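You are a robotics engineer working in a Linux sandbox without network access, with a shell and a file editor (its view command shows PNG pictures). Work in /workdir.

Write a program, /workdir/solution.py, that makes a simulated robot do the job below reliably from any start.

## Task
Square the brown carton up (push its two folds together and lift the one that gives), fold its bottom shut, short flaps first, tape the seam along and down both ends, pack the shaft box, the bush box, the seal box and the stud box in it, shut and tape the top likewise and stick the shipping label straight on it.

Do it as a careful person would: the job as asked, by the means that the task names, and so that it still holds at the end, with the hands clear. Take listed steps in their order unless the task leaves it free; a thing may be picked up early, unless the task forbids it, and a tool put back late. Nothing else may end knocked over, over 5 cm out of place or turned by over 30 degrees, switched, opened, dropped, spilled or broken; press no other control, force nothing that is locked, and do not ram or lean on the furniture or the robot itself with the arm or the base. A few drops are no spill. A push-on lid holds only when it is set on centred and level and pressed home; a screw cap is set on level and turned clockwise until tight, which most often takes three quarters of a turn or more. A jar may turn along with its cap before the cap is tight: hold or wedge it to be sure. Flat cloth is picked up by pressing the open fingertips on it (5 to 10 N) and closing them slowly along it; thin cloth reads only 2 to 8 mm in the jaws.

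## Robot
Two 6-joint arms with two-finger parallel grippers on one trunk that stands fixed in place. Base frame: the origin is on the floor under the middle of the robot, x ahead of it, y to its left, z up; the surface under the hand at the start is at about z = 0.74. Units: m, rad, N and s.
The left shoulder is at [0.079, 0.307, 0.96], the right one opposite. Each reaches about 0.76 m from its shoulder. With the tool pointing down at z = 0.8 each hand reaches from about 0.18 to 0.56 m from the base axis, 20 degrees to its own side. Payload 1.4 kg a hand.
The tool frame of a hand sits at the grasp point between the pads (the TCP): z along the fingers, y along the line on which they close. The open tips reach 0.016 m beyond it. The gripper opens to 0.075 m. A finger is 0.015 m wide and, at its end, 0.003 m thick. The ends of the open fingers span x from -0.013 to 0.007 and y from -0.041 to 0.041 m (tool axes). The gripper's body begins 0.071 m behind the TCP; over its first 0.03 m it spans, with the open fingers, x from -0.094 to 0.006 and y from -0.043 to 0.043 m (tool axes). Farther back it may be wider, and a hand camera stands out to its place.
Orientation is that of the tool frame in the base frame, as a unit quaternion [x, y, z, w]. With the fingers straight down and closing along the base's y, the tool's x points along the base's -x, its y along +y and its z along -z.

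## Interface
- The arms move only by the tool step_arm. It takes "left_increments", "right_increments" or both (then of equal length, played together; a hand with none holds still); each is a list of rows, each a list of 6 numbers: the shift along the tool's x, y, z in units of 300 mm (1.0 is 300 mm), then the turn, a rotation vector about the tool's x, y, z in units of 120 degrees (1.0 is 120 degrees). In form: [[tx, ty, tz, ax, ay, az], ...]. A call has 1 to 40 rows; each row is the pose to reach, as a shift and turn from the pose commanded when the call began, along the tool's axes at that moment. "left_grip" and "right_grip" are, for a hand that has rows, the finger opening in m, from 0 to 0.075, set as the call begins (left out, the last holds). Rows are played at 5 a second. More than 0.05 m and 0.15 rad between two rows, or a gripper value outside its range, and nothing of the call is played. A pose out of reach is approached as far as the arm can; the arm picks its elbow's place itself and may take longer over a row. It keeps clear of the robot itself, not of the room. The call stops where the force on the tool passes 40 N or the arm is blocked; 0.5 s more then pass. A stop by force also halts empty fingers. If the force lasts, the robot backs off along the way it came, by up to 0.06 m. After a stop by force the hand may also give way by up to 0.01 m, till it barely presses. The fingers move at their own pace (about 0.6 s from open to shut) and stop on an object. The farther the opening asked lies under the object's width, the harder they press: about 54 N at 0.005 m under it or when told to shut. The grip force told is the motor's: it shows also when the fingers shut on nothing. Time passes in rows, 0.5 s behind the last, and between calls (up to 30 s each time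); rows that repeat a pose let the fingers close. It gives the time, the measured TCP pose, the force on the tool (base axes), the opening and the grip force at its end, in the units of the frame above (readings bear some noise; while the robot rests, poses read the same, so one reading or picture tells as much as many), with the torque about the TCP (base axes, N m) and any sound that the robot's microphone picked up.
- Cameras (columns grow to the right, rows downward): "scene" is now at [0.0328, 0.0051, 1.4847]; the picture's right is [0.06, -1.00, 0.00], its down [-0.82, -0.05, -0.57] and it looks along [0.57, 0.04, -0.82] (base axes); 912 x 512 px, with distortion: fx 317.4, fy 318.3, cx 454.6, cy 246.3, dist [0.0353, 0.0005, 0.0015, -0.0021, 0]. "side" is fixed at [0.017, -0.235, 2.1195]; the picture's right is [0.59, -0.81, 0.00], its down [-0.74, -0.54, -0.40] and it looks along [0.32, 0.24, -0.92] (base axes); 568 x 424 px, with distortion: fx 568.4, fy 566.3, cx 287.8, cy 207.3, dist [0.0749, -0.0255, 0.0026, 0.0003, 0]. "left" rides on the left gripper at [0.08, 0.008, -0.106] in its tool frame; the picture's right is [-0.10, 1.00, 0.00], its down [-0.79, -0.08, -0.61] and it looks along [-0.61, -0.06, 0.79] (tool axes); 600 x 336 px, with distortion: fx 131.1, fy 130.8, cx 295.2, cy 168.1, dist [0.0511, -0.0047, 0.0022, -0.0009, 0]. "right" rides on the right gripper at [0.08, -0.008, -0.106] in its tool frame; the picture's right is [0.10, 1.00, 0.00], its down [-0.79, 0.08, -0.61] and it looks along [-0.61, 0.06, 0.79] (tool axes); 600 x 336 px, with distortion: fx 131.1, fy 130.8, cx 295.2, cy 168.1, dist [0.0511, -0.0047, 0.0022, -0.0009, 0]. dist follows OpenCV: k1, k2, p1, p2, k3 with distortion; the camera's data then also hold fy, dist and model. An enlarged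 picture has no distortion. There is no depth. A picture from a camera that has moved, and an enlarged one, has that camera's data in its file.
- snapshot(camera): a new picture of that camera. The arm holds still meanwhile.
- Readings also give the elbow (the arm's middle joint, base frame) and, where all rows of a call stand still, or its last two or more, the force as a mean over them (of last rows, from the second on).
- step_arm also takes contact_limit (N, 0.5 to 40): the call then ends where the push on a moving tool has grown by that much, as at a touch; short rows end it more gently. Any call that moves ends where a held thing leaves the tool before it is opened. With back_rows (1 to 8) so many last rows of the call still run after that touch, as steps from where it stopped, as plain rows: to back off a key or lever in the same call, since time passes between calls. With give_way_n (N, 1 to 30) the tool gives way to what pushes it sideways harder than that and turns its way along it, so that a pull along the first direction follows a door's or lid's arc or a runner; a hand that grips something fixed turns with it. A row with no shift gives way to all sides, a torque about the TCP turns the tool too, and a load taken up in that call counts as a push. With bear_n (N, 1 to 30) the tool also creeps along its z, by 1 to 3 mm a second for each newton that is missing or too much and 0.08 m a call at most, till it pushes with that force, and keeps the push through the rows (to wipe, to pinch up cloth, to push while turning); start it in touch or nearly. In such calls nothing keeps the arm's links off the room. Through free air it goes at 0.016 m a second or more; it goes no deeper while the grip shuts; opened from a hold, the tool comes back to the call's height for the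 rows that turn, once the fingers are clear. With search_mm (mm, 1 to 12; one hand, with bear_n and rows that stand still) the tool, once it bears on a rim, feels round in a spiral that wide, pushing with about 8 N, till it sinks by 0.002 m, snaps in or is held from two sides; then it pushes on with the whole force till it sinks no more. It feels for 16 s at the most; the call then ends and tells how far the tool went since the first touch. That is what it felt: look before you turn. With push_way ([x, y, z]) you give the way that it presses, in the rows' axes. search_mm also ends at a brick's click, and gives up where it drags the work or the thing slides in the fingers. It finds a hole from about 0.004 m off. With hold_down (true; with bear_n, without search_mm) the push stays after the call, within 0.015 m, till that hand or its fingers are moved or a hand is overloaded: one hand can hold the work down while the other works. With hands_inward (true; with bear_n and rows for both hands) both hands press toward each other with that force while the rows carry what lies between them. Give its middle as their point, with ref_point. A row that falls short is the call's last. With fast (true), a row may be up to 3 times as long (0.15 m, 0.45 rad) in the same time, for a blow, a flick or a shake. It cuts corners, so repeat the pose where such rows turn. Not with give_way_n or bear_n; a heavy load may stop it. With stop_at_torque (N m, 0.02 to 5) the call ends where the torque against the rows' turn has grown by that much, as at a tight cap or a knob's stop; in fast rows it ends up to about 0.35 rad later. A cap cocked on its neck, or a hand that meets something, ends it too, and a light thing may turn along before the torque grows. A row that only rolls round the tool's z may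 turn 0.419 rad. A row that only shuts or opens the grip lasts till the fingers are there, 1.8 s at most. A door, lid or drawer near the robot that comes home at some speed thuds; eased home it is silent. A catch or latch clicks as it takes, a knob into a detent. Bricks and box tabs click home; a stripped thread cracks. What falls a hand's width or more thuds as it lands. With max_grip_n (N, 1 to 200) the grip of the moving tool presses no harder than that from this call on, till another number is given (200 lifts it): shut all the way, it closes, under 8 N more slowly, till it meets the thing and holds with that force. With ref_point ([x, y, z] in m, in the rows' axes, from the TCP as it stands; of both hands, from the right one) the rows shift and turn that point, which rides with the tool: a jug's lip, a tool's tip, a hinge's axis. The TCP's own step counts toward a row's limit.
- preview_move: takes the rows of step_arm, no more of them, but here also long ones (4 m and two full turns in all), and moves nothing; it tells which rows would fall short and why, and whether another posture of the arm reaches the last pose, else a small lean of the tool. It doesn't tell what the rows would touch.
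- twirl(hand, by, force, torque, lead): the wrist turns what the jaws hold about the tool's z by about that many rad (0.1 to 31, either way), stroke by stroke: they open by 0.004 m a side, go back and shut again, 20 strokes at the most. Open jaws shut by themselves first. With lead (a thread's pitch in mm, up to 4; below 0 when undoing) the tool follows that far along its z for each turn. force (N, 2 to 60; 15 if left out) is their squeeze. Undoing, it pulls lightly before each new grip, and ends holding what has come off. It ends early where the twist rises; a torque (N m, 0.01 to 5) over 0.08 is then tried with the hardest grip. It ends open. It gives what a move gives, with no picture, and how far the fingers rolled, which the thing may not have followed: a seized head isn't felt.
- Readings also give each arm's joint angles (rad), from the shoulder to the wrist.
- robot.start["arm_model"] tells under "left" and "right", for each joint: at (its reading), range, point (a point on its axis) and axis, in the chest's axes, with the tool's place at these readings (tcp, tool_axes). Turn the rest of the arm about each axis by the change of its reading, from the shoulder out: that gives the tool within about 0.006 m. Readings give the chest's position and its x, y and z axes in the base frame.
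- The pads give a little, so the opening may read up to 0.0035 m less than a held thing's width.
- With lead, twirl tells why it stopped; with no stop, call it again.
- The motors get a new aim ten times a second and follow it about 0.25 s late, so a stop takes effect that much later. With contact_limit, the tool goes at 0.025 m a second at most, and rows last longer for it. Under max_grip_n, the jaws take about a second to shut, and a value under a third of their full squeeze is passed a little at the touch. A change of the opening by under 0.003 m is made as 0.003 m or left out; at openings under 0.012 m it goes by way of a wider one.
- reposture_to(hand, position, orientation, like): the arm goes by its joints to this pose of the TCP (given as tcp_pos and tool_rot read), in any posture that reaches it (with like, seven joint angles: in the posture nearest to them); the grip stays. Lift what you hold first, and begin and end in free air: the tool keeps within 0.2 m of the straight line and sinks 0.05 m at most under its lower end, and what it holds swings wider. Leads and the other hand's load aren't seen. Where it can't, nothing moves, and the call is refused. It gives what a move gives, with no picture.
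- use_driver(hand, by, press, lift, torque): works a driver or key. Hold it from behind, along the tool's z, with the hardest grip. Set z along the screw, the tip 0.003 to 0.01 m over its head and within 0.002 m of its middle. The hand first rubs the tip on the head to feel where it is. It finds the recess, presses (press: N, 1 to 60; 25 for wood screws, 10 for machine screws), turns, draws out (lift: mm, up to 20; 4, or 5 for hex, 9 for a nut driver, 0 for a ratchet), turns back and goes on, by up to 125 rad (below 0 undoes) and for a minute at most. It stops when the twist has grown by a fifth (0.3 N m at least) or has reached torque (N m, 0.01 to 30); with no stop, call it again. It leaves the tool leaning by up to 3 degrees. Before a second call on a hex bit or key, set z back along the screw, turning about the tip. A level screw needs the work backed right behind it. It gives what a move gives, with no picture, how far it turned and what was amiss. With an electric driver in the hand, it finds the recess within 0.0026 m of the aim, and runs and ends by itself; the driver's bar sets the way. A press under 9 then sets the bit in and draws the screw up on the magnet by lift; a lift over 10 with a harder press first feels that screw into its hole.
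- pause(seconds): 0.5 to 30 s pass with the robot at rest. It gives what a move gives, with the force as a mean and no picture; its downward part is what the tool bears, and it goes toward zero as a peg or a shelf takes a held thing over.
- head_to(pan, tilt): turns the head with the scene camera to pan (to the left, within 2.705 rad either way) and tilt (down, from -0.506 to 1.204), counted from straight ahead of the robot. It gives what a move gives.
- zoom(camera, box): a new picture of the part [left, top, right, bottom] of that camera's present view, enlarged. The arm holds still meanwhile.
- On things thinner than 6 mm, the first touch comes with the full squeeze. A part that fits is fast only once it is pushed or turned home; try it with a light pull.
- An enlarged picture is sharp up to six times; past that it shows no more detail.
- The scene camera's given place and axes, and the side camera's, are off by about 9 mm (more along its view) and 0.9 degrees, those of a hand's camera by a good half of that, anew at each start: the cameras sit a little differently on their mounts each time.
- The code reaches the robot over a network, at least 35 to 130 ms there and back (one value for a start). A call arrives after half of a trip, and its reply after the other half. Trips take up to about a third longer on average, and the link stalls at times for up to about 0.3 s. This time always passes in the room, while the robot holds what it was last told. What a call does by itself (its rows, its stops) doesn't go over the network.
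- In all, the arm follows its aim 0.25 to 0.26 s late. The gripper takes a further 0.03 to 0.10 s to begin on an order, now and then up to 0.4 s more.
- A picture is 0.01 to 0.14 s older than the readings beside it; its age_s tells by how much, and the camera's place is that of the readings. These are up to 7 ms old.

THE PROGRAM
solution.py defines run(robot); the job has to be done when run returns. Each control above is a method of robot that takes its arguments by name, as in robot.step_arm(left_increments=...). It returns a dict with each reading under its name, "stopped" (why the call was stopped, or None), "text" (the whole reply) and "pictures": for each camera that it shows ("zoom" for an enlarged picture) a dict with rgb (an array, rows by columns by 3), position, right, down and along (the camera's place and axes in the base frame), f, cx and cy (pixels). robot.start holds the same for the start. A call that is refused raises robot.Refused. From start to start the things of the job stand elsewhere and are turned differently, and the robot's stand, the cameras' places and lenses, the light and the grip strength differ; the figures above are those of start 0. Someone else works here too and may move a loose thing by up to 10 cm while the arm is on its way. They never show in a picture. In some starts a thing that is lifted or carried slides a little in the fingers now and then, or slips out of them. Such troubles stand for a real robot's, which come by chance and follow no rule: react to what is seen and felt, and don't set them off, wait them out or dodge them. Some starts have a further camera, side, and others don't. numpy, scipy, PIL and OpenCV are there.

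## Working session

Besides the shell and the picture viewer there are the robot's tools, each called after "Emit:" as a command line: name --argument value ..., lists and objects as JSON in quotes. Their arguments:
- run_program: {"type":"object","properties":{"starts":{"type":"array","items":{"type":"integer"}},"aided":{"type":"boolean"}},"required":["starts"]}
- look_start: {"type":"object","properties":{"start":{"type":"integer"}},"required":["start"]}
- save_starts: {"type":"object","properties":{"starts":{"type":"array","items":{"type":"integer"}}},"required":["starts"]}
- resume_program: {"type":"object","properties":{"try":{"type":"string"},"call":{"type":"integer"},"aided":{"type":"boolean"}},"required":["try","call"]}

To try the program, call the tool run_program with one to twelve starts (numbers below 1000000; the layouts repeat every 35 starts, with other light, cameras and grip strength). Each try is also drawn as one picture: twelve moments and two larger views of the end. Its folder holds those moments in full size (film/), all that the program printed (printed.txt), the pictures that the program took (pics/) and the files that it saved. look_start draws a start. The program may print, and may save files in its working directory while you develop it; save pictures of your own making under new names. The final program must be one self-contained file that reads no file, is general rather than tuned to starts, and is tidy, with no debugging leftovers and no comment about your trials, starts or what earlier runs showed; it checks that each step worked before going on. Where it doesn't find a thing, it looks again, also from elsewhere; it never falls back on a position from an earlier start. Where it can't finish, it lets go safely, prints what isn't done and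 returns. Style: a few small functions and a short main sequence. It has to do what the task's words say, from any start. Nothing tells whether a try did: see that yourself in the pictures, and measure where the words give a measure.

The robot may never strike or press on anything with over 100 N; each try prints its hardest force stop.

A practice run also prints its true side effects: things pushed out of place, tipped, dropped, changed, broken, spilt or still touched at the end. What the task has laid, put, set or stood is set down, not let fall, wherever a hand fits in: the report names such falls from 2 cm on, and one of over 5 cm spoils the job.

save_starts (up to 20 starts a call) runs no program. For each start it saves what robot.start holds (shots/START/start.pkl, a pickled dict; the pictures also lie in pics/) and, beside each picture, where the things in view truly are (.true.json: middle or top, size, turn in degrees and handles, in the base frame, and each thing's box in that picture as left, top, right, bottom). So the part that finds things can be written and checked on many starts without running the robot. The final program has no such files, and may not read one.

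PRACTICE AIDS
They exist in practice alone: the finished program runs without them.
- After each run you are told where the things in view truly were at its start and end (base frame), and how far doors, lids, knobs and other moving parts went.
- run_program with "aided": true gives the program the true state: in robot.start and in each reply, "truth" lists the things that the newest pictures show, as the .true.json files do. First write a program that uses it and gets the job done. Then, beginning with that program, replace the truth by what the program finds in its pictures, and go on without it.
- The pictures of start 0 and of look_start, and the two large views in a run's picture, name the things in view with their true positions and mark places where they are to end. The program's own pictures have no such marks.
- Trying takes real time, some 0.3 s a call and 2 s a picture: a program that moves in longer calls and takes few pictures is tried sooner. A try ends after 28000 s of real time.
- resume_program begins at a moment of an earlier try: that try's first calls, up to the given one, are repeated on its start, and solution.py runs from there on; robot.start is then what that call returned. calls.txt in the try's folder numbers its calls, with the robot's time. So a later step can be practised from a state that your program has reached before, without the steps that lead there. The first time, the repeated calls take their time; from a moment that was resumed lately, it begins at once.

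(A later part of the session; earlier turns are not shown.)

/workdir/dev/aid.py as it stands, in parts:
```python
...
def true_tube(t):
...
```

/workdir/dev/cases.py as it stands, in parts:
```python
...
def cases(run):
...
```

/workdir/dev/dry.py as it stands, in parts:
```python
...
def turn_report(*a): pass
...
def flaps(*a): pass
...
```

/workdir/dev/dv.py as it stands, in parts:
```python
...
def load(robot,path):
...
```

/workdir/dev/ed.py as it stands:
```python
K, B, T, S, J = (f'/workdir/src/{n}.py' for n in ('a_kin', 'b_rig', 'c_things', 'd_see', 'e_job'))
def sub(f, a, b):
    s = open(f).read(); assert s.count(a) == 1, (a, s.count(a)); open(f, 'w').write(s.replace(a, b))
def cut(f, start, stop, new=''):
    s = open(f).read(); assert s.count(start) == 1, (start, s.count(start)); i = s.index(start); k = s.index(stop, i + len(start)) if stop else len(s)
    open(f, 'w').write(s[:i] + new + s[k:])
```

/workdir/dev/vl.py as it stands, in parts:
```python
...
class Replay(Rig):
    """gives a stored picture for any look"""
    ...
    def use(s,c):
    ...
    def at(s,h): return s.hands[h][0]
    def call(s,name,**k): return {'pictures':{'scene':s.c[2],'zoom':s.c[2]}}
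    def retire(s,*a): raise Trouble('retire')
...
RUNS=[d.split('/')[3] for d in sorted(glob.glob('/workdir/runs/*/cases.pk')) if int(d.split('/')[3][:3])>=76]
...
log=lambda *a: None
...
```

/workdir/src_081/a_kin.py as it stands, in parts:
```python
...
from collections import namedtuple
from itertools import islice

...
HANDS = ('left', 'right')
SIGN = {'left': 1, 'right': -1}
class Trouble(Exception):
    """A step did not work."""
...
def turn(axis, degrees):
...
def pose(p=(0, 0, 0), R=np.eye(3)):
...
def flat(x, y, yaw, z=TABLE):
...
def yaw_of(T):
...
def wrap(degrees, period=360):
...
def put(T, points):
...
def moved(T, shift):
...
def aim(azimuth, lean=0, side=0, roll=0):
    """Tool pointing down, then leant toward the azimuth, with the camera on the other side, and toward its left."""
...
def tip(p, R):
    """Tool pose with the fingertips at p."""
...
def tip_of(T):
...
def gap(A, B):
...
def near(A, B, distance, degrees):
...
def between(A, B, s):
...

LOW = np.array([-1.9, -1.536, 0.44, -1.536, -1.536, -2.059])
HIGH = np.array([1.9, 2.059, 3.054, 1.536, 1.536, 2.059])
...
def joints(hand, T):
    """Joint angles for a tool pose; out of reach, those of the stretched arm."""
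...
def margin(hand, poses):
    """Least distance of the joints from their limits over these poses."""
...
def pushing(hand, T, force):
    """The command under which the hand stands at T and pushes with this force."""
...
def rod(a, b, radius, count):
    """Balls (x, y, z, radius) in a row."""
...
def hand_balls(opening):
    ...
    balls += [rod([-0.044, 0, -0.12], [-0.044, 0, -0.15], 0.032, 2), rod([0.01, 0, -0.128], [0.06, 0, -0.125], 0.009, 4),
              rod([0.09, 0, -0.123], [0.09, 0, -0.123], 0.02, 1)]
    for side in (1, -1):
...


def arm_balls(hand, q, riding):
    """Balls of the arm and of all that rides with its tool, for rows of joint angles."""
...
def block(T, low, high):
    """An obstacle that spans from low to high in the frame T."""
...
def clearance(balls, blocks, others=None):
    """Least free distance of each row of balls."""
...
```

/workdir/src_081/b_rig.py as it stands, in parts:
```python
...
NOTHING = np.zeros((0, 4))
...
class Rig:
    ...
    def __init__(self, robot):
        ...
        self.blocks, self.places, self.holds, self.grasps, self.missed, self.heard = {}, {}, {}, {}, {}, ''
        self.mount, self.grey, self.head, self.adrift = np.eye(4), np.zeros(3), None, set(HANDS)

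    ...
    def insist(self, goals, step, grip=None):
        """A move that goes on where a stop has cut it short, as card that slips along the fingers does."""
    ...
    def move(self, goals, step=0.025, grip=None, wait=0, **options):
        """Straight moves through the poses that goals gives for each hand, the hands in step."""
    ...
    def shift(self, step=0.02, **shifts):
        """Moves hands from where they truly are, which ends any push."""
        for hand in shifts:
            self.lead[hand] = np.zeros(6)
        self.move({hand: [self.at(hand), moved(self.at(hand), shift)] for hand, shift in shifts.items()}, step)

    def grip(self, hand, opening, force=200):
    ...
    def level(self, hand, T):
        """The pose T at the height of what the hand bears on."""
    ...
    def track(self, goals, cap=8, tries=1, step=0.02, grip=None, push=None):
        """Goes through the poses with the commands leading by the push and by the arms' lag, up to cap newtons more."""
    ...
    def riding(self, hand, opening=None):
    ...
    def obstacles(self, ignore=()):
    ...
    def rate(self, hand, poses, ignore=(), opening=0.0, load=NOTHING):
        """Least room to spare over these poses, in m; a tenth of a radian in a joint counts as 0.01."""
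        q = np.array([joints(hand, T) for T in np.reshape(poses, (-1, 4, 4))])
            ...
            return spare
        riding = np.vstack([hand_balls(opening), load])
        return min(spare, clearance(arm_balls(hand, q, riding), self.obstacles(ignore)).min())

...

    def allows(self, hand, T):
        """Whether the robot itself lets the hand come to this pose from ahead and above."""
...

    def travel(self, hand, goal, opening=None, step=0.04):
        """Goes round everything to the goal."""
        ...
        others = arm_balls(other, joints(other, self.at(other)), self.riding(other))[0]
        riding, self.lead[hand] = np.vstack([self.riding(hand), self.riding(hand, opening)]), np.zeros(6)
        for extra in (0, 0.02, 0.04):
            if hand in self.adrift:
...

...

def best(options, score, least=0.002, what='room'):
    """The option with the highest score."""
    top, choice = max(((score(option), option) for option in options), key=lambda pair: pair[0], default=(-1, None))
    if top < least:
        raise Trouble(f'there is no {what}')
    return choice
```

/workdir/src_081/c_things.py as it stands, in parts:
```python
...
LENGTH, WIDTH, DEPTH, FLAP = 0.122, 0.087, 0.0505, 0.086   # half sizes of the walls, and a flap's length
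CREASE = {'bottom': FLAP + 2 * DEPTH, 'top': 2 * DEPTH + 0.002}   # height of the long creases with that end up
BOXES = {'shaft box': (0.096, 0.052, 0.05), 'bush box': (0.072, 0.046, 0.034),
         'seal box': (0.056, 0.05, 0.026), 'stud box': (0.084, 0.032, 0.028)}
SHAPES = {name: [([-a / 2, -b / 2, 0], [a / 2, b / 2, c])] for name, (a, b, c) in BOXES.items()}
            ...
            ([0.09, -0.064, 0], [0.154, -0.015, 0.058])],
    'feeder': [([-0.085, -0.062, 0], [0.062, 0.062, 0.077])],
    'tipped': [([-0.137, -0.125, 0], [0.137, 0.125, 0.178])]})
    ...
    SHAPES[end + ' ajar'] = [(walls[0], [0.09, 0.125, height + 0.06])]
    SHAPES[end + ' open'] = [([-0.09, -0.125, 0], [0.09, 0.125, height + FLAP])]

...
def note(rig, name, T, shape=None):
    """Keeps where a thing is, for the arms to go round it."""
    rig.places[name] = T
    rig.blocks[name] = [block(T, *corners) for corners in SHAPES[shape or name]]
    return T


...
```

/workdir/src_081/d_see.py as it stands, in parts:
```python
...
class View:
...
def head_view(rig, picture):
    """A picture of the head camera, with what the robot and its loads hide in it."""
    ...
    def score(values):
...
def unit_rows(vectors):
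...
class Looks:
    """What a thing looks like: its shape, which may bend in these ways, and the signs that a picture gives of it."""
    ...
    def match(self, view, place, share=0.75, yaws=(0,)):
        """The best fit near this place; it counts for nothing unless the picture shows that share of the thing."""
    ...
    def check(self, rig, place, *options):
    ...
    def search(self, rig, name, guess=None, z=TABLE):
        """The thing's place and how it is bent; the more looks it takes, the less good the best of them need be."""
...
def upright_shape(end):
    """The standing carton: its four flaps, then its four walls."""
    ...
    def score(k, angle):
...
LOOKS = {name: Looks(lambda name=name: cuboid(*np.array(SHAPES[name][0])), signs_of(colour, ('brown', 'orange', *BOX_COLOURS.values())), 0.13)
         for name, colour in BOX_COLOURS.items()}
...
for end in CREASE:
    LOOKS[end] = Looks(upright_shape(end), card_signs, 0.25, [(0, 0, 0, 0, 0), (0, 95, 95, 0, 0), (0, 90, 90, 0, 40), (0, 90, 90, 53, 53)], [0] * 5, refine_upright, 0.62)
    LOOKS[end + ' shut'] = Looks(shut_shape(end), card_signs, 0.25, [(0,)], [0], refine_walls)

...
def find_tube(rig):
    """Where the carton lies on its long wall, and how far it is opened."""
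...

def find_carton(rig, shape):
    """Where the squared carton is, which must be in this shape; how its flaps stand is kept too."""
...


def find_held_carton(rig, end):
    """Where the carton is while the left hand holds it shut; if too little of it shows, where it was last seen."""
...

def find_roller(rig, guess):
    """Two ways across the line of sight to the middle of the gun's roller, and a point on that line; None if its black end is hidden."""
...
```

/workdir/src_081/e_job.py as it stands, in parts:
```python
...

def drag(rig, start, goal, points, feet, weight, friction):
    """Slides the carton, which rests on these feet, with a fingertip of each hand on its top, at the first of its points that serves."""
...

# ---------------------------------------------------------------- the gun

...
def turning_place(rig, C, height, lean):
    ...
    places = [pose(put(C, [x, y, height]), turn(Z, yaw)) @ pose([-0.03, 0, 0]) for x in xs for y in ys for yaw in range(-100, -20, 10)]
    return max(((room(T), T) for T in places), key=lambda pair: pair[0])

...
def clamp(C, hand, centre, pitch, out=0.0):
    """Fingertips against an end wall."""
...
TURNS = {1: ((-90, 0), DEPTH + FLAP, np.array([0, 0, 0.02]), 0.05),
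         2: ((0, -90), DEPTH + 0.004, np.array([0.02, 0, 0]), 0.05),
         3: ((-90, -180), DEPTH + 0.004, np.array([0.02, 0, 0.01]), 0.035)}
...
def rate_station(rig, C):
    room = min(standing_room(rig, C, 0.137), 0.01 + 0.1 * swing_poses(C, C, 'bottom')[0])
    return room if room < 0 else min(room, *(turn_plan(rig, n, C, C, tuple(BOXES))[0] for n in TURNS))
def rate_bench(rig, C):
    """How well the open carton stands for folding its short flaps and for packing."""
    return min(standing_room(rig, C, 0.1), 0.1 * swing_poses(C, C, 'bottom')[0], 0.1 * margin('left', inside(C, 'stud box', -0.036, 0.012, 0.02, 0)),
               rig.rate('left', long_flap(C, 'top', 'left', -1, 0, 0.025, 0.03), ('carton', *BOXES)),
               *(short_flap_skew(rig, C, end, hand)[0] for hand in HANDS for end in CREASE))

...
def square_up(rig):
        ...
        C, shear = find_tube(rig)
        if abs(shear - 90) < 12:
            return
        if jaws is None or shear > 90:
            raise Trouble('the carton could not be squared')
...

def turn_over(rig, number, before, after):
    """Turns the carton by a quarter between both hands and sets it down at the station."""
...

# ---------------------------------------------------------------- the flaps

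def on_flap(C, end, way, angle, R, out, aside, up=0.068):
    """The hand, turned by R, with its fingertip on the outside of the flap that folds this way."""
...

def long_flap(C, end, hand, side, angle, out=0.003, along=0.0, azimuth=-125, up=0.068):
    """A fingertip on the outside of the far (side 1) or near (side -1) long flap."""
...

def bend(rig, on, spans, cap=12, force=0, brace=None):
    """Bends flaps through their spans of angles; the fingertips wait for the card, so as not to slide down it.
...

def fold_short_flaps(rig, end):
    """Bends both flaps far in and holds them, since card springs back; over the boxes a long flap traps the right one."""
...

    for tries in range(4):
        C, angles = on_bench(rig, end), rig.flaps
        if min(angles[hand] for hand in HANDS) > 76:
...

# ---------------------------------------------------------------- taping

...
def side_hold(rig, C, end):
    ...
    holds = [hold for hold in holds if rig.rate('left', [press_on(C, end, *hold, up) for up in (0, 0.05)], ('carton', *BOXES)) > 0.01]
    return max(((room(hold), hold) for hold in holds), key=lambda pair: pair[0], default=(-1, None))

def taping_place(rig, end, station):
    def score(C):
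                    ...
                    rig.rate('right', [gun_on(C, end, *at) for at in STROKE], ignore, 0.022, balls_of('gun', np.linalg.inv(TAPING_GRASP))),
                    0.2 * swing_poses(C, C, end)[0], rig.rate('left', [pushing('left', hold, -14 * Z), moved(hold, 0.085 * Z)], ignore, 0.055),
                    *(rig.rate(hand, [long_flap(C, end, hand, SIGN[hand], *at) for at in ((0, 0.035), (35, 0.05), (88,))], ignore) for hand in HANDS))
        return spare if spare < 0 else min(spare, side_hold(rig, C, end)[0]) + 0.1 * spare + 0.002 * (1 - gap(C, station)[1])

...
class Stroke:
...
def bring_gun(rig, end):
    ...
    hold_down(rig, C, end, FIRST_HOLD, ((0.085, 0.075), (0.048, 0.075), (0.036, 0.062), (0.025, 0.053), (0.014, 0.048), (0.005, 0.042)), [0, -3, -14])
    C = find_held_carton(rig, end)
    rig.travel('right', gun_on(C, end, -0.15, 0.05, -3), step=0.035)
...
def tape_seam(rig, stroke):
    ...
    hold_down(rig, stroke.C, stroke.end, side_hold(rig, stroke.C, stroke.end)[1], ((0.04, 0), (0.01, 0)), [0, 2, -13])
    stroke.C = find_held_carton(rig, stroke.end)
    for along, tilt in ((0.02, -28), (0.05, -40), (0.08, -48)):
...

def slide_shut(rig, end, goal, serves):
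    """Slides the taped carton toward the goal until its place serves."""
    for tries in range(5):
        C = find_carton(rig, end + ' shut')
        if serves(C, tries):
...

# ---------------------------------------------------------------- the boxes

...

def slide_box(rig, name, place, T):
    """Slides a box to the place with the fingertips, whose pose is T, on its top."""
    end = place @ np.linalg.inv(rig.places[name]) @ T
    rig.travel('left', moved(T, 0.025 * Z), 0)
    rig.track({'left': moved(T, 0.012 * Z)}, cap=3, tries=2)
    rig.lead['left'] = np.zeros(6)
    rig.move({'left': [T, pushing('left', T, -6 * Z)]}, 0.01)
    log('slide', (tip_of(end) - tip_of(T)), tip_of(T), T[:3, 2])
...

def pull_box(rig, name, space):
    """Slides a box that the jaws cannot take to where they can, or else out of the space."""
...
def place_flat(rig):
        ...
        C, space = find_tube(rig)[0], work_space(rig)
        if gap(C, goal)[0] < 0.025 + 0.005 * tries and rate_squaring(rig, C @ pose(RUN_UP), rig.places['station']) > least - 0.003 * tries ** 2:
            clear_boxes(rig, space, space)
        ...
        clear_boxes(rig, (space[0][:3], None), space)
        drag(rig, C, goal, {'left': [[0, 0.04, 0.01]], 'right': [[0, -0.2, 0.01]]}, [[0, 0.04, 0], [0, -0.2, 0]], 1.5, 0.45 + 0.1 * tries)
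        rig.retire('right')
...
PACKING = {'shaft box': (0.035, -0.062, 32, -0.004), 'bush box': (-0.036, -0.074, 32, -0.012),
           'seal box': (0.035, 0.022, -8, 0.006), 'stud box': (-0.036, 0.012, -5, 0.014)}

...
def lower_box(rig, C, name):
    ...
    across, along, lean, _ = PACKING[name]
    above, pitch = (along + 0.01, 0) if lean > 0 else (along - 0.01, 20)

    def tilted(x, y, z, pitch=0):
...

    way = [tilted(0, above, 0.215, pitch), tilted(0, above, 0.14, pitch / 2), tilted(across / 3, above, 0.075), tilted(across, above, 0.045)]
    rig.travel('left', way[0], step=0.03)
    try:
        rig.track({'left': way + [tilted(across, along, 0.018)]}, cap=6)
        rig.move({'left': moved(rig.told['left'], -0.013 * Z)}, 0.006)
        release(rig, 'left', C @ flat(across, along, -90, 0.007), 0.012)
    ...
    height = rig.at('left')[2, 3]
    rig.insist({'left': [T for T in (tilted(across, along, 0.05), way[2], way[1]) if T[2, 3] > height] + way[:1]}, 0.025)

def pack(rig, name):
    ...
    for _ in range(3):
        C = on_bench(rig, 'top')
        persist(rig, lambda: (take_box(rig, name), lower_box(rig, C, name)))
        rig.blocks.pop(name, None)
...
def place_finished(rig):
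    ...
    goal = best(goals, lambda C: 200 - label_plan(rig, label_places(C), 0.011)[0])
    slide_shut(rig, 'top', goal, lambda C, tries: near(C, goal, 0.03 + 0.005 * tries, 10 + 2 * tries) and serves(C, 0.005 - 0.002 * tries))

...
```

```bash
cd /workdir && cat > /tmp/e1.py <<'EOF'
exec(open('/workdir/dev/ed.py').read())
# --- kinematics, clearance
sub(K, "LOW = np.array([-1.9, -1.536, 0.44,", "LOW = np.array([-1.9, -1.536, 0.51,")
sub(K, "rod([0.09, 0, -0.123], [0.09, 0, -0.123], 0.02, 1)]", "rod([0.09, 0, -0.123], [0.09, 0, -0.123], 0.025, 1)]")
sub(B, '''        """Least room to spare over these poses, in m; a tenth of a radian in a joint counts as 0.01."""''',
       '''        """Least room to spare over these poses, in m; a tenth of a radian in a joint counts as 0.01, an overlap threefold."""''')
sub(B, '''        riding = np.vstack([hand_balls(opening), load])
        return min(spare, clearance(arm_balls(hand, q, riding), self.obstacles(ignore)).min())''',
'''        room = clearance(arm_balls(hand, q, np.vstack([hand_balls(opening), load])), self.obstacles(ignore)).min()
        return min(spare, room, 3 * room)''')
sub(B, '''    def allows(self, hand, T):''', '''    def slacken(self, *hands):
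        """Forgets the lag that these hands have met with."""
        self.lead.update({hand: np.zeros(6) for hand in hands})

    def allows(self, hand, T):''')
sub(B, '''        for hand in shifts:
            self.lead[hand] = np.zeros(6)
''', '''        self.slacken(*shifts)
''')
sub(B, '''        riding, self.lead[hand] = np.vstack([self.riding(hand), self.riding(hand, opening)]), np.zeros(6)
''', '''        riding = np.vstack([self.riding(hand), self.riding(hand, opening)])
        self.slacken(hand)
''')
sub(B, '''def best(options, score, least=0.002, what='room'):
    """The option with the highest score."""
    top, choice = max(((score(option), option) for option in options), key=lambda pair: pair[0], default=(-1, None))
    if top < least:
        raise Trouble(f'there is no {what}')
    return choice
''', '''def highest(options, score):
    """The highest score among the options, and the first option that has it."""
    return max(((score(option), option) for option in options), key=lambda pair: pair[0], default=(-1, None))


def best(options, score, least=0.002):
    """The option with the highest score, which must be this high at least."""
    top, choice = highest(options, score)
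    if top < least:
        raise Trouble('there is no room for the arms')
    return choice


def apart(left, right):
    """Least distance between the arms while the left hand is at any of its poses and the right one at any of its own."""
    balls = [arm_balls(hand, np.array([joints(hand, T) for T in poses]), hand_balls(0.02)) for hand, poses in zip(HANDS, (left, right))]
    return clearance(balls[0], [], balls[1].reshape(-1, 4)).min()
''')
sub(T, "'feeder': [([-0.085, -0.062, 0], [0.062, 0.062, 0.077])],", "'feeder': [([-0.087, -0.069, 0], [0.069, 0.069, 0.083])],")
sub(T, "    SHAPES[end + ' open'] = [", "    SHAPES[end + ' open'] = SHAPES[end + ' folded'] = [")
sub(T, '''    rig.blocks[name] = [block(T, *corners) for corners in SHAPES[shape or name]]
''', '''    rig.blocks[name] = [block(T, *corners) for corners in SHAPES[shape or name]]
    rig.shape = shape or rig.shape
''')
sub(B, "self.mount, self.grey, self.head, self.adrift = np.eye(4), np.zeros(3), None, set(HANDS)", "self.mount, self.grey, self.head, self.adrift, self.shape = np.eye(4), np.zeros(3), None, set(HANDS), None")

# --- looks
sub(S, '''    LOOKS[end] = Looks(upright_shape(end), card_signs, 0.25, [(0, 0, 0, 0, 0), (0, 95, 95, 0, 0), (0, 90, 90, 0, 40), (0, 90, 90, 53, 53)], [0] * 5, refine_upright, 0.62)
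''', '''    LOOKS[end + ' open'] = Looks(upright_shape(end), card_signs, 0.25, [(0, 0, 0, 0, 0)], [0] * 5, partial(refine_walls, bends=(3,) * 5), 0.62)
    LOOKS[end + ' folded'] = LOOKS[end + ' ajar'] = Looks(
        upright_shape(end), card_signs, 0.25, [(0, 60, 60, 0, 0), (0, 95, 95, 0, 0), (0, 90, 90, 0, 27), (0, 90, 90, 53, 53)], [0] * 5, refine_upright, 0.62)
''')
sub(K, "from itertools import islice", "from functools import partial\nfrom itertools import islice")
cut(S, "def find_carton(rig, shape):", "def find_held_carton", '''def find_carton(rig, shape=None):
    """Where the squared carton is, which must be in this shape or else in its last; how its flaps stand is kept too."""
    C, bends = LOOKS[shape or rig.shape].search(rig, 'carton', rig.places['carton'])
    rig.flaps = dict(zip(('left', 'right', 'far', 'near'), bends[1:]))
    return note(rig, 'carton', C, shape or rig.shape)


''')

# --- drag
cut(J, "def drag(rig, start, goal, points, feet, weight, friction):", "# ---------------------------------------------------------------- the gun", '''def slide(rig, paths, down, cap):
    """Sets the fingertips down on a thing, and takes it along their paths from where they come to stand."""
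    for hand, path in paths.items():
        rig.travel(hand, moved(path[0], 0.03 * Z), 0)
    rig.track({hand: moved(path[0], 0.012 * Z) for hand, path in paths.items()}, cap=3, tries=2)
    rig.slacken(*paths)
    rig.move({hand: [path[0], pushing(hand, path[0], -down * Z)] for hand, path in paths.items()}, 0.01)
    offsets = {hand: (tip_of(rig.at(hand)) - tip_of(path[0])) * [1, 1, 0] for hand, path in paths.items()}
    count = min(map(len, paths.values()))
    for k in (*range(1, count), count - 1):
        ways = {hand: unit_rows(tip_of(path[k]) - tip_of(path[k - 1])) for hand, path in paths.items()}
        rig.track({hand: rig.level(hand, moved(path[k], offsets[hand] + 0.005 * ways[hand])) for hand, path in paths.items()},
                  cap, step=0.012, push={hand: 2 * way - down * Z for hand, way in ways.items()})
    rig.shift(**dict.fromkeys(paths, 0.05 * Z))


def drag(rig, start, goal, points, down):
    """Slides the carton with a fingertip of each hand on its top, at the first of that hand's points that serves."""
    longest = max(np.linalg.norm(put(goal, point) - put(start, point)) for hand in HANDS for point in points[hand])
    places = [between(start, goal, s) for s in np.linspace(0, 1, 2 * int(longest / 0.05) + 3)]
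    paths, some = {}, slice(None, None, len(places) // 2)
    for hand in HANDS:
        def room(path):
            between_arms = min((apart([left], [right]) for left, right in zip(paths.get('left', [])[some], path[some])), default=1)
            return min(0.012, between_arms - 0.005, rig.rate(hand, [moved(T, up * Z) for T in path[some] for up in (0.01, 0.035)], ('carton',)))

        paths[hand] = best([[tip(put(C, point), aim(-azimuth * SIGN[hand], lean)) for C in places]
                            for point in points[hand] for lean in (20, 10, 30) for azimuth in (45, 20, 70, 0)], room, -0.007)
    slide(rig, paths, down, 4.5)


''')
cut(J, "def slide_box(rig, name, place, T):", "def pull_box", '''def slide_box(rig, name, place, T):
    """Slides a box to the place with the fingertips, whose pose is T, on its top."""
    end = place @ np.linalg.inv(rig.places[name]) @ T
    slide(rig, {'left': [between(T, end, share) for share in (0, 0.2, 0.45, 0.7, 1)]}, 6, 5)


''')
cut(J, "def slide_shut(rig, end, goal, serves):", "# ---------------------------------------------------------------- the boxes", '''def slide_shut(rig, shape, goal, serves):
    """Slides the taped carton toward the goal until its place serves."""
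    height, back = (2 * WIDTH + 0.003, -0.03) if shape == 'tipped' else (CREASE[shape.split()[0]] + 0.003, -0.06)
    points = {hand: [[x, y * SIGN[hand], height] for x, y in ((0, 0.1), (back, 0.095), (back, 0.06), (back, 0.03))] for hand in HANDS}
    for tries in range(5):
        C = find_carton(rig, shape)
        if serves(C, tries):
            return C
        drag(rig, C, goal, points, 7 + 2 * (shape == 'top shut'))
    raise Trouble('the carton could not be slid into place')


def turn_taped(rig, number, before, after):
    """Brings the carton, taped at the bottom, to the station and turns it by a quarter."""
    goal = rig.places['station']
    start = slide_shut(rig, before, goal, lambda C, tries: turn_plan(rig, number, C, goal)[0] > 0.001 - 0.003 * tries or near(C, goal, 0.012, 4))
    turn_over(rig, number, start, before, after)


''')
sub(J, "drag(rig, C, goal, {'left': [[0, 0.04, 0.01]], 'right': [[0, -0.2, 0.01]]}, [[0, 0.04, 0], [0, -0.2, 0]], 1.5, 0.45 + 0.1 * tries)",
       "drag(rig, C, goal, {'left': [[0, 0.04, 0.01]], 'right': [[0, -0.2, 0.01], [0, -0.15, 0.01]]}, 6)")
sub(J, "    for tries in range(4):\n        C, space = find_tube(rig)[0], work_space(rig)", "    for tries in range(5):\n        C, space = find_tube(rig)[0], work_space(rig)")
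sub(J, "> least - 0.003 * tries ** 2:", "> least - 0.004 * tries:")
sub(J, "slide_shut(rig, 'top', goal,", "slide_shut(rig, 'top shut', goal,")

# --- turning
cut(J, "def turn_over(rig, number, before, after):", "# ---------------------------------------------------------------- the flaps", '''def turn_over(rig, number, start, before, after):
    """Turns the carton by a quarter between both hands and sets it down at the station."""
    spare, rolls = turn_plan(rig, number, start, rig.places['station'])
    log('turn', number, spare, rolls)
    if spare < -0.035:
        raise Trouble('the carton stands where it cannot be turned')
    plan, gives = quarter_turn(number, start, rig.places['station']), dict.fromkeys(HANDS, 0.0)

    def poses(stages, out=0.0, force=0.0):
        return {hand: [pushing(hand, clamp(C, hand, p, a + rolls[hand], gives[hand] + out), -force * SIGN[hand] * C[:3, 1]) for C, p, a in stages]
                for hand in HANDS}

    for hand, (T,) in poses(plan[:1], 0.02).items():
        rig.travel(hand, T, TURNS[number][3])
    rig.move(poses(plan[:1]), 0.012)
    rig.move(poses(plan[:1], force=6), 0.011)
    gives = {hand: np.clip(SIGN[hand] * start[:3, 1] @ (tip_of(rig.at(hand)) - tip_of(T)), -0.025, 0.025) for hand, (T,) in poses(plan[:1]).items()}
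    log(' gives', gives)
    for stages in (plan[:2], plan[2:7], plan[7:-1], plan[-1:]):
        rig.insist(poses(stages, force=6.3), 0.011)
        log(' turning', turn_report(rig, stages[-1]))
    rig.move(poses(plan[-1:], 0.008), 0.006)
    rig.move(poses(plan[-1:], 0.04))
    note(rig, 'carton', rig.places['station'], after)
    if not has_turned(rig, before, after):
        raise Trouble('the carton did not turn')


def turn_bottom_up(rig):
    turn_over(rig, 1, square_up(rig), 'tube', 'bottom open')


''')
sub(J, '''        if abs(shear - 90) < 12:
            return
''', '''        if abs(shear - 90) < 12:
            return C
''')

# --- flaps
cut(J, "def long_flap(C, end, hand, side, angle,", "def bend(", '''def long_flap(C, end, hand, angle, out=0.003, azimuth=-125, up=0.068):
    """The left fingertip on the outside of the far long flap, or the right one on that of the near one."""
    aims = ((azimuth, 50, 0), (-90, 25, -22)) if hand == 'left' else ((0, 65, 0), (0, 35, 0))
    R = aim(*(np.interp(angle, [0, 90], pair) for pair in zip(*aims)))
    return on_flap(C, end, -SIGN[hand] * X, angle, R, out, 0, up)


def pinch(C, end, hold, angle, out=0.0):
    """The left jaws round a long flap's edge; the hold tells which flap (1 is the far one), where along it and the hand's lean."""
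    side, along, lean = hold
    return C @ pose([side * WIDTH, along, CREASE[end]], turn(Y, -side * angle)) @ pose((0.072 + 0.004 * (lean > 70) + out) * Z, aim(-90, lean))


def pinch_hold(end, side, stages):
    """The margin that the joints keep through stages of the carton's place and the flap's angle, and the hold that is best for it."""
    return highest([(side, *way) for way in ((0.06, 50), (0.06, 62), (0.03, 62), (0.03, 68), (0.02, 75))],
                   lambda hold: min(0.15, margin('left', [pinch(C, end, hold, angle, out) for C, angle in stages for out in (0, 0.04)])))


def take_flap(rig, C, end, hold, angle):
    rig.travel('left', pinch(C, end, hold, angle, 0.04), 0.07)
    rig.track({'left': [pinch(C, end, hold, angle, out) for out in (0.025, 0)]}, cap=3)
    rig.grip('left', 0)


def leave_flap(rig, C, end, hold, angle):
    rig.grip('left', 0.05)
    rig.shift(left=pinch(C, end, hold, angle, 0.02)[:3, 3] - pinch(C, end, hold, angle)[:3, 3])
    rig.track({'left': pinch(C, end, hold, angle, 0.052)}, cap=3, tries=2)


''')
cut(J, "def fold_short_flaps(rig, end):", "# ---------------------------------------------------------------- taping", '''def bend_short_flaps(rig, C, end, angles):
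    """Bends both flaps far in and holds them, since card springs back; over the boxes the near long flap traps the right one."""
    deepest = {'left': 155, 'right': 155} if end == 'bottom' else {'left': 146, 'right': 97}
    skews = {hand: short_flap_skew(rig, C, end, hand)[1] for hand in HANDS}
    first = {hand: np.clip(angles[hand] - 10, -5, 70) for hand in HANDS}

    def on(hand, *at):
        return short_flap(C, end, hand, skews[hand], *at)

    def leave(*hands):
        rig.insist({hand: [on(hand, a) for a in np.linspace(deepest[hand], 45, 8)] + [on(hand, 30, 0.06)] for hand in hands}, 0.025)

    for hand in HANDS:
        rig.travel(hand, on(hand, first[hand], 0.04), 0)
    rig.track({hand: on(hand, first[hand], 0.015) for hand in HANDS}, cap=3)
    note(rig, 'carton', C, end + ' folded')
    ahead = max(HANDS, key=first.get)
    if abs(first['left'] - first['right']) > 25:
        first[ahead] = 97
        bend(rig, on, {ahead: (angles[ahead], 97)})
    bend(rig, on, {hand: (first[hand], deepest[hand]) for hand in HANDS})
    rig.call('pause', seconds=30)
    if end == 'bottom':
        return leave(*HANDS)
    leave('left')
    C, upright = find_pressed_carton(rig), max(0, angles['near'])
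    hold = pinch_hold(end, -1, [(C, upright), (C, TRAP)])[1]
    take_flap(rig, C, end, hold, upright)
    rig.track({'left': [pinch(C, end, hold, a) for a in (*np.linspace(upright, TRAP, 5)[1:], TRAP)]}, cap=4, step=0.01)
    rig.call('pause', seconds=10)
    leave('right')
    rig.track({'left': [pinch(C, end, hold, a) for a in (38, 28)]}, cap=4, step=0.01)
    leave_flap(rig, C, end, hold, 28)


def fold_short_flaps(rig, end):
    for tries in range(4):
        find_carton(rig)
        if min(rig.flaps[hand] for hand in HANDS) > 76:
            return
        if tries == 3:
            raise Trouble('the short flaps would not stay in')
        bend_short_flaps(rig, on_bench(rig, end), end, rig.flaps)
        rig.retire()


def swing_to(rig, end, goal):
    """Slides and turns the open carton, which has just been seen, by one of its long flaps."""
    C = rig.places['carton']
    for _ in range(3):
        if near(C, goal, 0.015, 4.5):
            break
        places, angles = [between(C, goal, s) for s in np.linspace(0, 1, 6)], {1: rig.flaps['far'], -1: rig.flaps['near']}
        holds = [pinch_hold(end, side, [(T, angle) for T in (*places[::2], goal)]) for side, angle in angles.items()]
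        hold = max(holds, key=lambda pair: min(pair[0], 0.03) - 0.001 * angles[pair[1][0]] + 0.02 * pair[1][0])[1]
        rig.retire('right')
        take_flap(rig, C, end, hold, angles[hold[0]])
        rig.track({'left': [pinch(T, end, hold, angles[hold[0]]) for T in places[1:] + [goal]]}, cap=6, step=0.012)
        leave_flap(rig, goal, end, hold, angles[hold[0]])
        note(rig, 'carton', goal, rig.shape)
        C = find_carton(rig)
    return C


def on_bench(rig, end):
    """Where the carton, which has just been seen, stands after it has been moved to the bench if need be."""
    return rig.places['carton'] if rate_bench(rig, rig.places['carton']) > 0.003 else swing_to(rig, end, rig.places['bench'])


def long_flap_azimuth(rig, C, end, ignore=()):
    """The room that the hands have at the long flaps, and from where the left one best comes."""
    right = [long_flap(C, end, 'right', *at) for at in ((0, 0.035), (35, 0.05), (60,), (88,))]
    brace = [long_flap(C, end, 'right', a, 0, up=0.04) for a in (0, 28)]

    def room(azimuth):
        left = [long_flap(C, end, 'left', *at, azimuth=azimuth) for at in ((0, 0.035), (35, 0.05), (45,), (88,))]
        return min(0.012, rig.rate('left', left, ('carton', *ignore)), apart(left, brace) - 0.005, apart(left[-1:], right)) - 1e-5 * azimuth

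    spare, azimuth = highest((-155, -145, -135, -125, -115), room)
    return min(spare, rig.rate('right', right, ('carton', *ignore))), azimuth


def bend_long_flaps(rig, C, end, angles):
    """Bends one long flap down after the other, and the other hand keeps the carton from sliding away."""
    def on(hand, angle, out=0.003, up=0.068):
        return long_flap(C, end, hand, angle, out, azimuth, up)

    azimuth = long_flap_azimuth(rig, C, end)[1]
    for hand in HANDS[::-1]:
        rig.travel(hand, on(hand, angles[hand], 0.035), 0.04 * (hand == 'right'))
    rig.track({'right': on('right', angles['right'], 0.015, 0.04)}, cap=3)
    brace = 'right', on('right', angles['right'], 0, 0.04), 0
    for hand in HANDS:
        rig.slacken(hand)
        rig.track({hand: on(hand, angles[hand], 0.015)}, cap=3)
        bend(rig, on, {hand: (angles[hand] - 5, 88)}, 7, 4.5, brace)
        brace = hand, on(hand, 88), 11
        rig.slacken(hand)
        rig.move({hand: pushing(hand, on(hand, 88), -11 * Z)}, 0.012)
    rig.call('pause', seconds=4)
    rig.move({hand: [on(hand, a) for a in (75, 62, 50)] + [on(hand, 35, 0.05)] for hand in HANDS}, 0.02)


def fold_long_flaps(rig, end):
    """Turns the carton to where it is taped, and bends its long flaps until they stay half shut."""
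    for tries in range(4):
        C = find_carton(rig)
        if rig.flaps['far'] < 25 or not near(C, rig.places[end + ' taping'], 0.045, 15):
            C = swing_to(rig, end, rig.places[end + ' taping'])
        if min(rig.flaps['far'], rig.flaps['near']) > 40:
            return note(rig, 'carton', C, end + ' ajar')
        if tries < 3:
            bend_long_flaps(rig, C, end, {'left': rig.flaps['far'], 'right': rig.flaps['near']})
            rig.retire()
    raise Trouble('the long flaps would not stay down')


''')
sub(J, "def on_flap(C, end, way,", "TRAP = 47   # bent so far, a long flap stays over the short ones\n\n\ndef on_flap(C, end, way,")
sub(J, "0.01 + 0.1 * swing_poses(C, C, 'bottom')[0])", "0.01 + 0.1 * pinch_hold('bottom', 1, [(C, 0)])[0])")
sub(J, '''0.1 * swing_poses(C, C, 'bottom')[0], 0.1 * margin('left', inside(C, 'stud box', -0.036, 0.012, 0.02, 0)),
               rig.rate('left', long_flap(C, 'top', 'left', -1, 0, 0.025, 0.03), ('carton', *BOXES)),
''', '''0.1 * margin('left', inside(C, 'stud box', *PACKING['stud box'][:2], 0.02, 0)),
               0.1 * pinch_hold('bottom', 1, [(C, 0)])[0], 0.1 * pinch_hold('top', -1, [(C, 0), (C, TRAP)])[0],
''')
sub(J, '''0.2 * swing_poses(C, C, end)[0], rig.rate('left', [pushing('left', hold, -14 * Z), moved(hold, 0.085 * Z)], ignore, 0.055),
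                    *(rig.rate(hand, [long_flap(C, end, hand, SIGN[hand], *at) for at in ((0, 0.035), (35, 0.05), (88,))], ignore) for hand in HANDS))
        return spare if spare < 0 else min(spare, side_hold(rig, C, end)[0]) + 0.1 * spare''',
'''0.2 * pinch_hold(end, 1, [(C, 0)])[0], rig.rate('left', [pushing('left', hold, -14 * Z), moved(hold, 0.085 * Z)], ignore, 0.055))
        if spare < -0.005:
            return spare
        return min(spare, long_flap_azimuth(rig, C, end, ignore)[0], side_hold(rig, C, end)[0]) + 0.1 * spare''')
sub(J, "    return max(((room(hold), hold) for hold in holds), key=lambda pair: pair[0], default=(-1, None))", "    return highest(holds, room)")
sub(J, "    return max(((room(T), T) for T in places), key=lambda pair: pair[0])", "    return highest(places, room)")

# --- packing
sub(J, "'seal box': (0.035, 0.022, -8, 0.006), 'stud box': (-0.036, 0.012, -5, 0.014)}", "'seal box': (0.035, 0.036, -8, 0.006), 'stud box': (-0.036, 0.03, -5, 0.014)}")
sub(J, "    above, pitch = (along + 0.01, 0) if lean > 0 else (along - 0.01, 20)\n", "    above, pitch = (along + 0.01, 0) if lean > 0 else (along, 20)\n")
sub(J, "    way = [tilted(0, above, 0.215, pitch), tilted(0, above, 0.14, pitch / 2), tilted(across / 3, above, 0.075), tilted(across, above, 0.045)]\n",
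       "    way = [tilted(x * across, above, z, share * pitch) for x, z, share in ((0, 0.215, 1), (0, 0.14, 0.75), (0.35, 0.075, 0.6), (1, 0.045, 0.6))]\n")
sub(J, '''        rig.track({'left': way + [tilted(across, along, 0.018)]}, cap=6)
''', '''        rig.track({'left': way}, cap=5)
        rig.track({'left': tilted(across, along, 0.018, 0.2 * pitch)}, cap=4)
''')
sub(J, "for T in (tilted(across, along, 0.05), way[2], way[1])", "for T in (tilted(across, along, 0.05, 0.6 * pitch), way[2], way[1])")
sub(J, '''        C = on_bench(rig, 'top')
''', '''        find_carton(rig, 'top open')
        C = on_bench(rig, 'top')
''')
EOF
python3 /tmp/e1.py && cat dev/cases.py dev/lib.py dev/vl.py | cut -c1-220 && cat dev/tapes.py | cut -c1-220
```

```text
import pickle, sys, glob
from PIL import Image
def cases(run):
    out = []
    with open(f'/workdir/runs/{run}/cases.pk', 'rb') as f:
        while True:
            try: out.append(pickle.load(f))
            except EOFError: return out
if __name__ == '__main__':
    files = []
    for a in sys.argv[1:]:
        run, calls = a.split(':')
        for c in cases(run):
            if str(c[1]) in calls.split(',') or c[0] in calls.split(','):
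                fn = f'/tmp/c_{run}_{c[1]}.png'; Image.fromarray(c[2]['rgb']).save(fn); files.append(fn)
    print(' '.join(files))
import glob, json, pickle, sys
import numpy as np
from PIL import Image
for f in sorted(glob.glob('/workdir/src/*.py')):
    if 'e_job' in f and 'survey' not in globals(): survey=None
    exec(open(f).read())
np.set_printoptions(precision=3, suppress=True, linewidth=200)
log=print
def pic(f):
    c=json.load(open(f[:-4]+'.json')); c['rgb']=np.array(Image.open(f).convert('RGB')); return c
class Fake(Rig):
    def __init__(s):
        s.blocks={}; s.places={}; s.load={h:np.zeros((0,4)) for h in HANDS}; s.now={'left_opening':0.075,'right_opening':0.075}
import sys; sys.path.insert(0,'/workdir/dev')
exec(open('/workdir/dev/lib.py').read())
exec('def true_tube' + open('/workdir/dev/aid.py').read().split('def true_tube')[1].split('def need')[0])
from cases import cases
import os, time
class Replay(Rig):
    """gives a stored picture for any look"""
    def __init__(s):
        s.blocks={}; s.places={}; s.holds={}; s.load={h:NOTHING for h in HANDS}; s.mount=np.eye(4); s.grey=np.zeros(3); s.now={}; s.head=(0,1.05); s.missed={}
    def use(s,c):
        s.c=c; s.hands=c[4]
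        for h in HANDS: s.now[h+'_opening']=c[4][h][1]
        s.load['right']=balls_of('gun',np.linalg.inv(TAPING_GRASP)) if 0.018<c[4]['right'][1]<0.026 else NOTHING
    def at(s,h): return s.hands[h][0]
    def call(s,name,**k): return {'pictures':{'scene':s.c[2],'zoom':s.c[2]}}
    def retire(s,*a): raise Trouble('retire')
def draw(view,rgb,faces,col=(255,0,0),seen=True):
    P=edge_pieces(faces); ok=in_sight(view,P,faces) if seen else np.ones(len(P),bool); im=np.ascontiguousarray(rgb).copy()
    for a,b in view.pixels(P[ok]): cv2.line(im,tuple(np.int32(a*16)),tuple(np.int32(b*16)),col,1,cv2.LINE_AA,4)
    return im
def sheet(ims,cols,scale,fn='/workdir/v/a.png'):
    ims=[cv2.resize(i,None,fx=scale,fy=scale,interpolation=cv2.INTER_AREA) for i in ims]; h=max(i.shape[0] for i in ims); w=max(i.shape[1] for i in ims)
    S=np.zeros((h*-(-len(ims)//cols),w*cols,3),np.uint8)
    for k,i in enumerate(ims): S[k//cols*h:k//cols*h+i.shape[0],k%cols*w:k%cols*w+i.shape[1]]=i
    Image.fromarray(S).save(fn)
def text(im,s): return cv2.putText(np.ascontiguousarray(im),s,(5,28),0,0.9,(255,255,0),2)
RUNS=[d.split('/')[3] for d in sorted(glob.glob('/workdir/runs/*/cases.pk')) if int(d.split('/')[3][:3])>=76]
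def keep_match(*a): global LAST; LAST=a; return ''
log=lambda *a: None
def true_pose(x): return flat(*x['centre'][:2], x['yaw'])
def grey_of(pic):
    v=View(pic); L=np.log(cv2.GaussianBlur(np.float32(pic['rgb']),(0,0),1.1)+2); T=np.dstack([0*L[...,0],-np.diff(L)])
    return np.median(T[v.cover(face([0.05,-0.15,0.89],0.08*X,0.3*Y)[None])],0)
def truth_of(c):
    """(looks name, true pose) of a case"""
    n,t=c[0],c[3]
    if n in BOXES: return n,true_pose(t[n])
    if n=='gun': return n,true_pose(t['red tape gun'])
    if n=='feeder': x=t['shipping label']; return 'label',flat(*x['centre'][:2],x['yaw']+90,0.815)
    if n in ('flat','lying','shear','tipped') or n.split()[0] in CREASE:
        f=true_tube(t); C=flat(*f['c'][:2],np.degrees(np.arctan2(-f['l'][0],f['l'][1])))
        if n.split()[0] in CREASE: return n if 'shut' in n else n.split()[0],C
        return 'tipped' if n=='tipped' else 'tube',C@pose([0,0.087*np.cos(np.radians(f['s'])),0])
    return None,None
def keep_plate(*a): global PL; PL=a
def ground_error(pic,A,B):
    """how far points seen through mount A land from where mount B has them"""
    a,b=View(pic,A),View(pic,B); P=np.array([[.45,0,.74],[.45,0,.93],[.6,.45,.77],[.3,.4,.77],[.45,-.3,.77],[.35,-.5,.81]])
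    d=((P-b.eye[:3,3])@b.eye[:3,:3])@a.eye[:3,:3].T; Q=a.eye[:3,3]+d*((P[:,2]-a.eye[2,3])/d[:,2])[:,None]; return (Q-P)[:,:2]*1000
def calibrated(run):
    cs=cases(run); s=int(run[9:]); rig=Replay(); c=[c for c in cs if c[0]=='head 0 1.05'][0]; rig.wide=c[2]; balance(rig)
    rig.use(c)
    rig.views=[head_view(rig,[c for c in cs if c[0]=='head 0 1.2'][0][2]),head_view(rig,c[2])]; calibrate(rig,rig.views); return rig,cs
class Robot0:
    def __init__(s,st): s.start=st
import re,sys,glob,os,math
for d in sorted(glob.glob(f'runs/{sys.argv[1]}_start*')):
    if not os.path.exists(d+'/o.txt'): continue
    L=open(d+'/o.txt').read().split('\n'); T=[l for l in open(d+'/t.txt') if ' insist<roll<' in l or ' roll<' in l]
    out=[];k=0;yaw=0
    for l in L:
        m=re.match(r'(held|carton \w+ ajar) \(\S+ \S+ (\S+)\).* off \[\s*\S+\s+\S+\s+\S+\s+(\S+?)\s*\]',l)
        if m:
            yaw=float(m[2])+float(m[3])
            if m[1]=='held': out.append(f'<{m[3]}>')
        if l.startswith('   roller') and 'off' not in l: out.append('['+l.split()[1]+']'); continue
        if not l.startswith('roll'): continue
        m=re.match(r'roll \((.*?), (.*?), (-?\d+)\) \((.*?)\) true \[(.*?)\] read.*box \[(.*?)\]',l)
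        h=T[k] if k<len(T) else ''; k+=1
        if not m: continue
        t=list(map(int,m[5].split(',')));b=list(map(int,m[6].split(',')))
        y=re.search(r'C\[.*?\]/(-?\d+)',h); dy=math.radians((float(y[1])-yaw+90)%180-90) if y else 0
        a=round(t[0]-b[0]+(t[1]-b[1])*math.sin(dy))
        if m[1]=='-0.16': out.append('\n   ')
        if m[4]!='0, 0' or 'rip' in h or 'snap' in h: out.append(f"{a}/{t[2] if m[4][0]!='0' else t[1]-b[1]}"+'r'*h.count('rip')+'S'*h.count('snap')+(f'^{math.degrees(dy):.0f}' if abs(dy)>0.05 else ''))
        elif out[-1][0]!='|': out.append(f'|{a}')
    if out: print(d[5:],' '.join(out))
```

```bash
cd /workdir && cat > /tmp/e2.py <<'EOF'
exec(open('/workdir/dev/ed.py').read())
cut(S, "def find_held_carton(rig, end):", "def find_roller", '''def find_held_carton(rig, shape):
    """Where the carton is while a hand holds it; if too little of it shows, where it was last seen."""
    found = LOOKS[shape].check(rig, rig.places['carton'], 0.3)
    return note(rig, 'carton', found.place if found.quality > 0.65 else rig.places['carton'], shape)


''')
sub(J, "find_pressed_carton(rig), max", "find_held_carton(rig, 'top folded'), max")
sub(J, "C = find_held_carton(rig, end)", "C = find_held_carton(rig, end + ' shut')")
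sub(J, "stroke.C = find_held_carton(rig, stroke.end)", "stroke.C = find_held_carton(rig, stroke.end + ' shut')")
EOF
python3 /tmp/e2.py; cat > /tmp/t1.py <<'EOF'
import sys
exec(open('/workdir/dev/vl.py').read())
runs=[r for r in RUNS if int(r[:3])>=80][int(sys.argv[1])::2]
for run in runs:
    cs=cases(run); rig=Replay(); done=set()
    for c in cs:
        n=c[0]
        if n not in ('fit tube','fit bottom','fit bottom shut','fit tipped','fit top'): continue
        f=true_tube(c[3])
        if not f or n in done or (n=='fit tube' and f['s']<80): continue
        done.add(n); rig.use(c); rig.mount,rig.grey=c[6]; rig.load['right']=NOTHING
        C=flat(*f['c'][:2],np.degrees(np.arctan2(-f['l'][0],f['l'][1])))
        pairs={'fit tube':('tube','bottom open'),'fit bottom':('bottom open','tube'),'fit bottom shut':('bottom shut','tipped'),'fit tipped':('tipped','bottom shut','top open'),'fit top':('top open','tipped')}[n]
        out=[]
        for s in pairs:
            v=head_view(rig,c[2]); r=LOOKS[s].match(v,C); e=1000*gap(r.place,C)[0]
            out.append(f'{s} {r.quality:.2f} {e:.0f}mm {wrap(yaw_of(r.place)-yaw_of(C),180):.0f}d'+(f' s{r.bends[0]:.0f}' if s=='tube' else ''))
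        print(n[4:].ljust(12),run,c[1],' | '.join(out),flush=True)
EOF
export OMP_NUM_THREADS=1 OPENBLAS_NUM_THREADS=1; (python3 /tmp/t1.py 0 > /tmp/o0.txt 2>&1 & python3 /tmp/t1.py 1 > /tmp/o1.txt 2>&1; wait); cat /tmp/o0.txt /tmp/o1.txt | sort | sed 's/_start/:/' | cut -c1-120
```

```text
    exec(open('/workdir/dev/vl.py').read())
    exec(open('/workdir/dev/vl.py').read())
    ~~~~^^^^^^^^^^^^^^^^^^^^^^^^^^^^^^^^^^^
    ~~~~^^^^^^^^^^^^^^^^^^^^^^^^^^^^^^^^^^^
  File "/tmp/t1.py", line 2, in <module>
  File "/tmp/t1.py", line 2, in <module>
  File "<string>", line 1138, in <module>
  File "<string>", line 1138, in <module>
  File "<string>", line 2, in <module>
  File "<string>", line 2, in <module>
  File "<string>", line 6, in <module>
  File "<string>", line 6, in <module>
NameError: name 'upend' is not defined. Did you mean: 'bend'?
NameError: name 'upend' is not defined. Did you mean: 'bend'?
Traceback (most recent call last):
Traceback (most recent call last):
```

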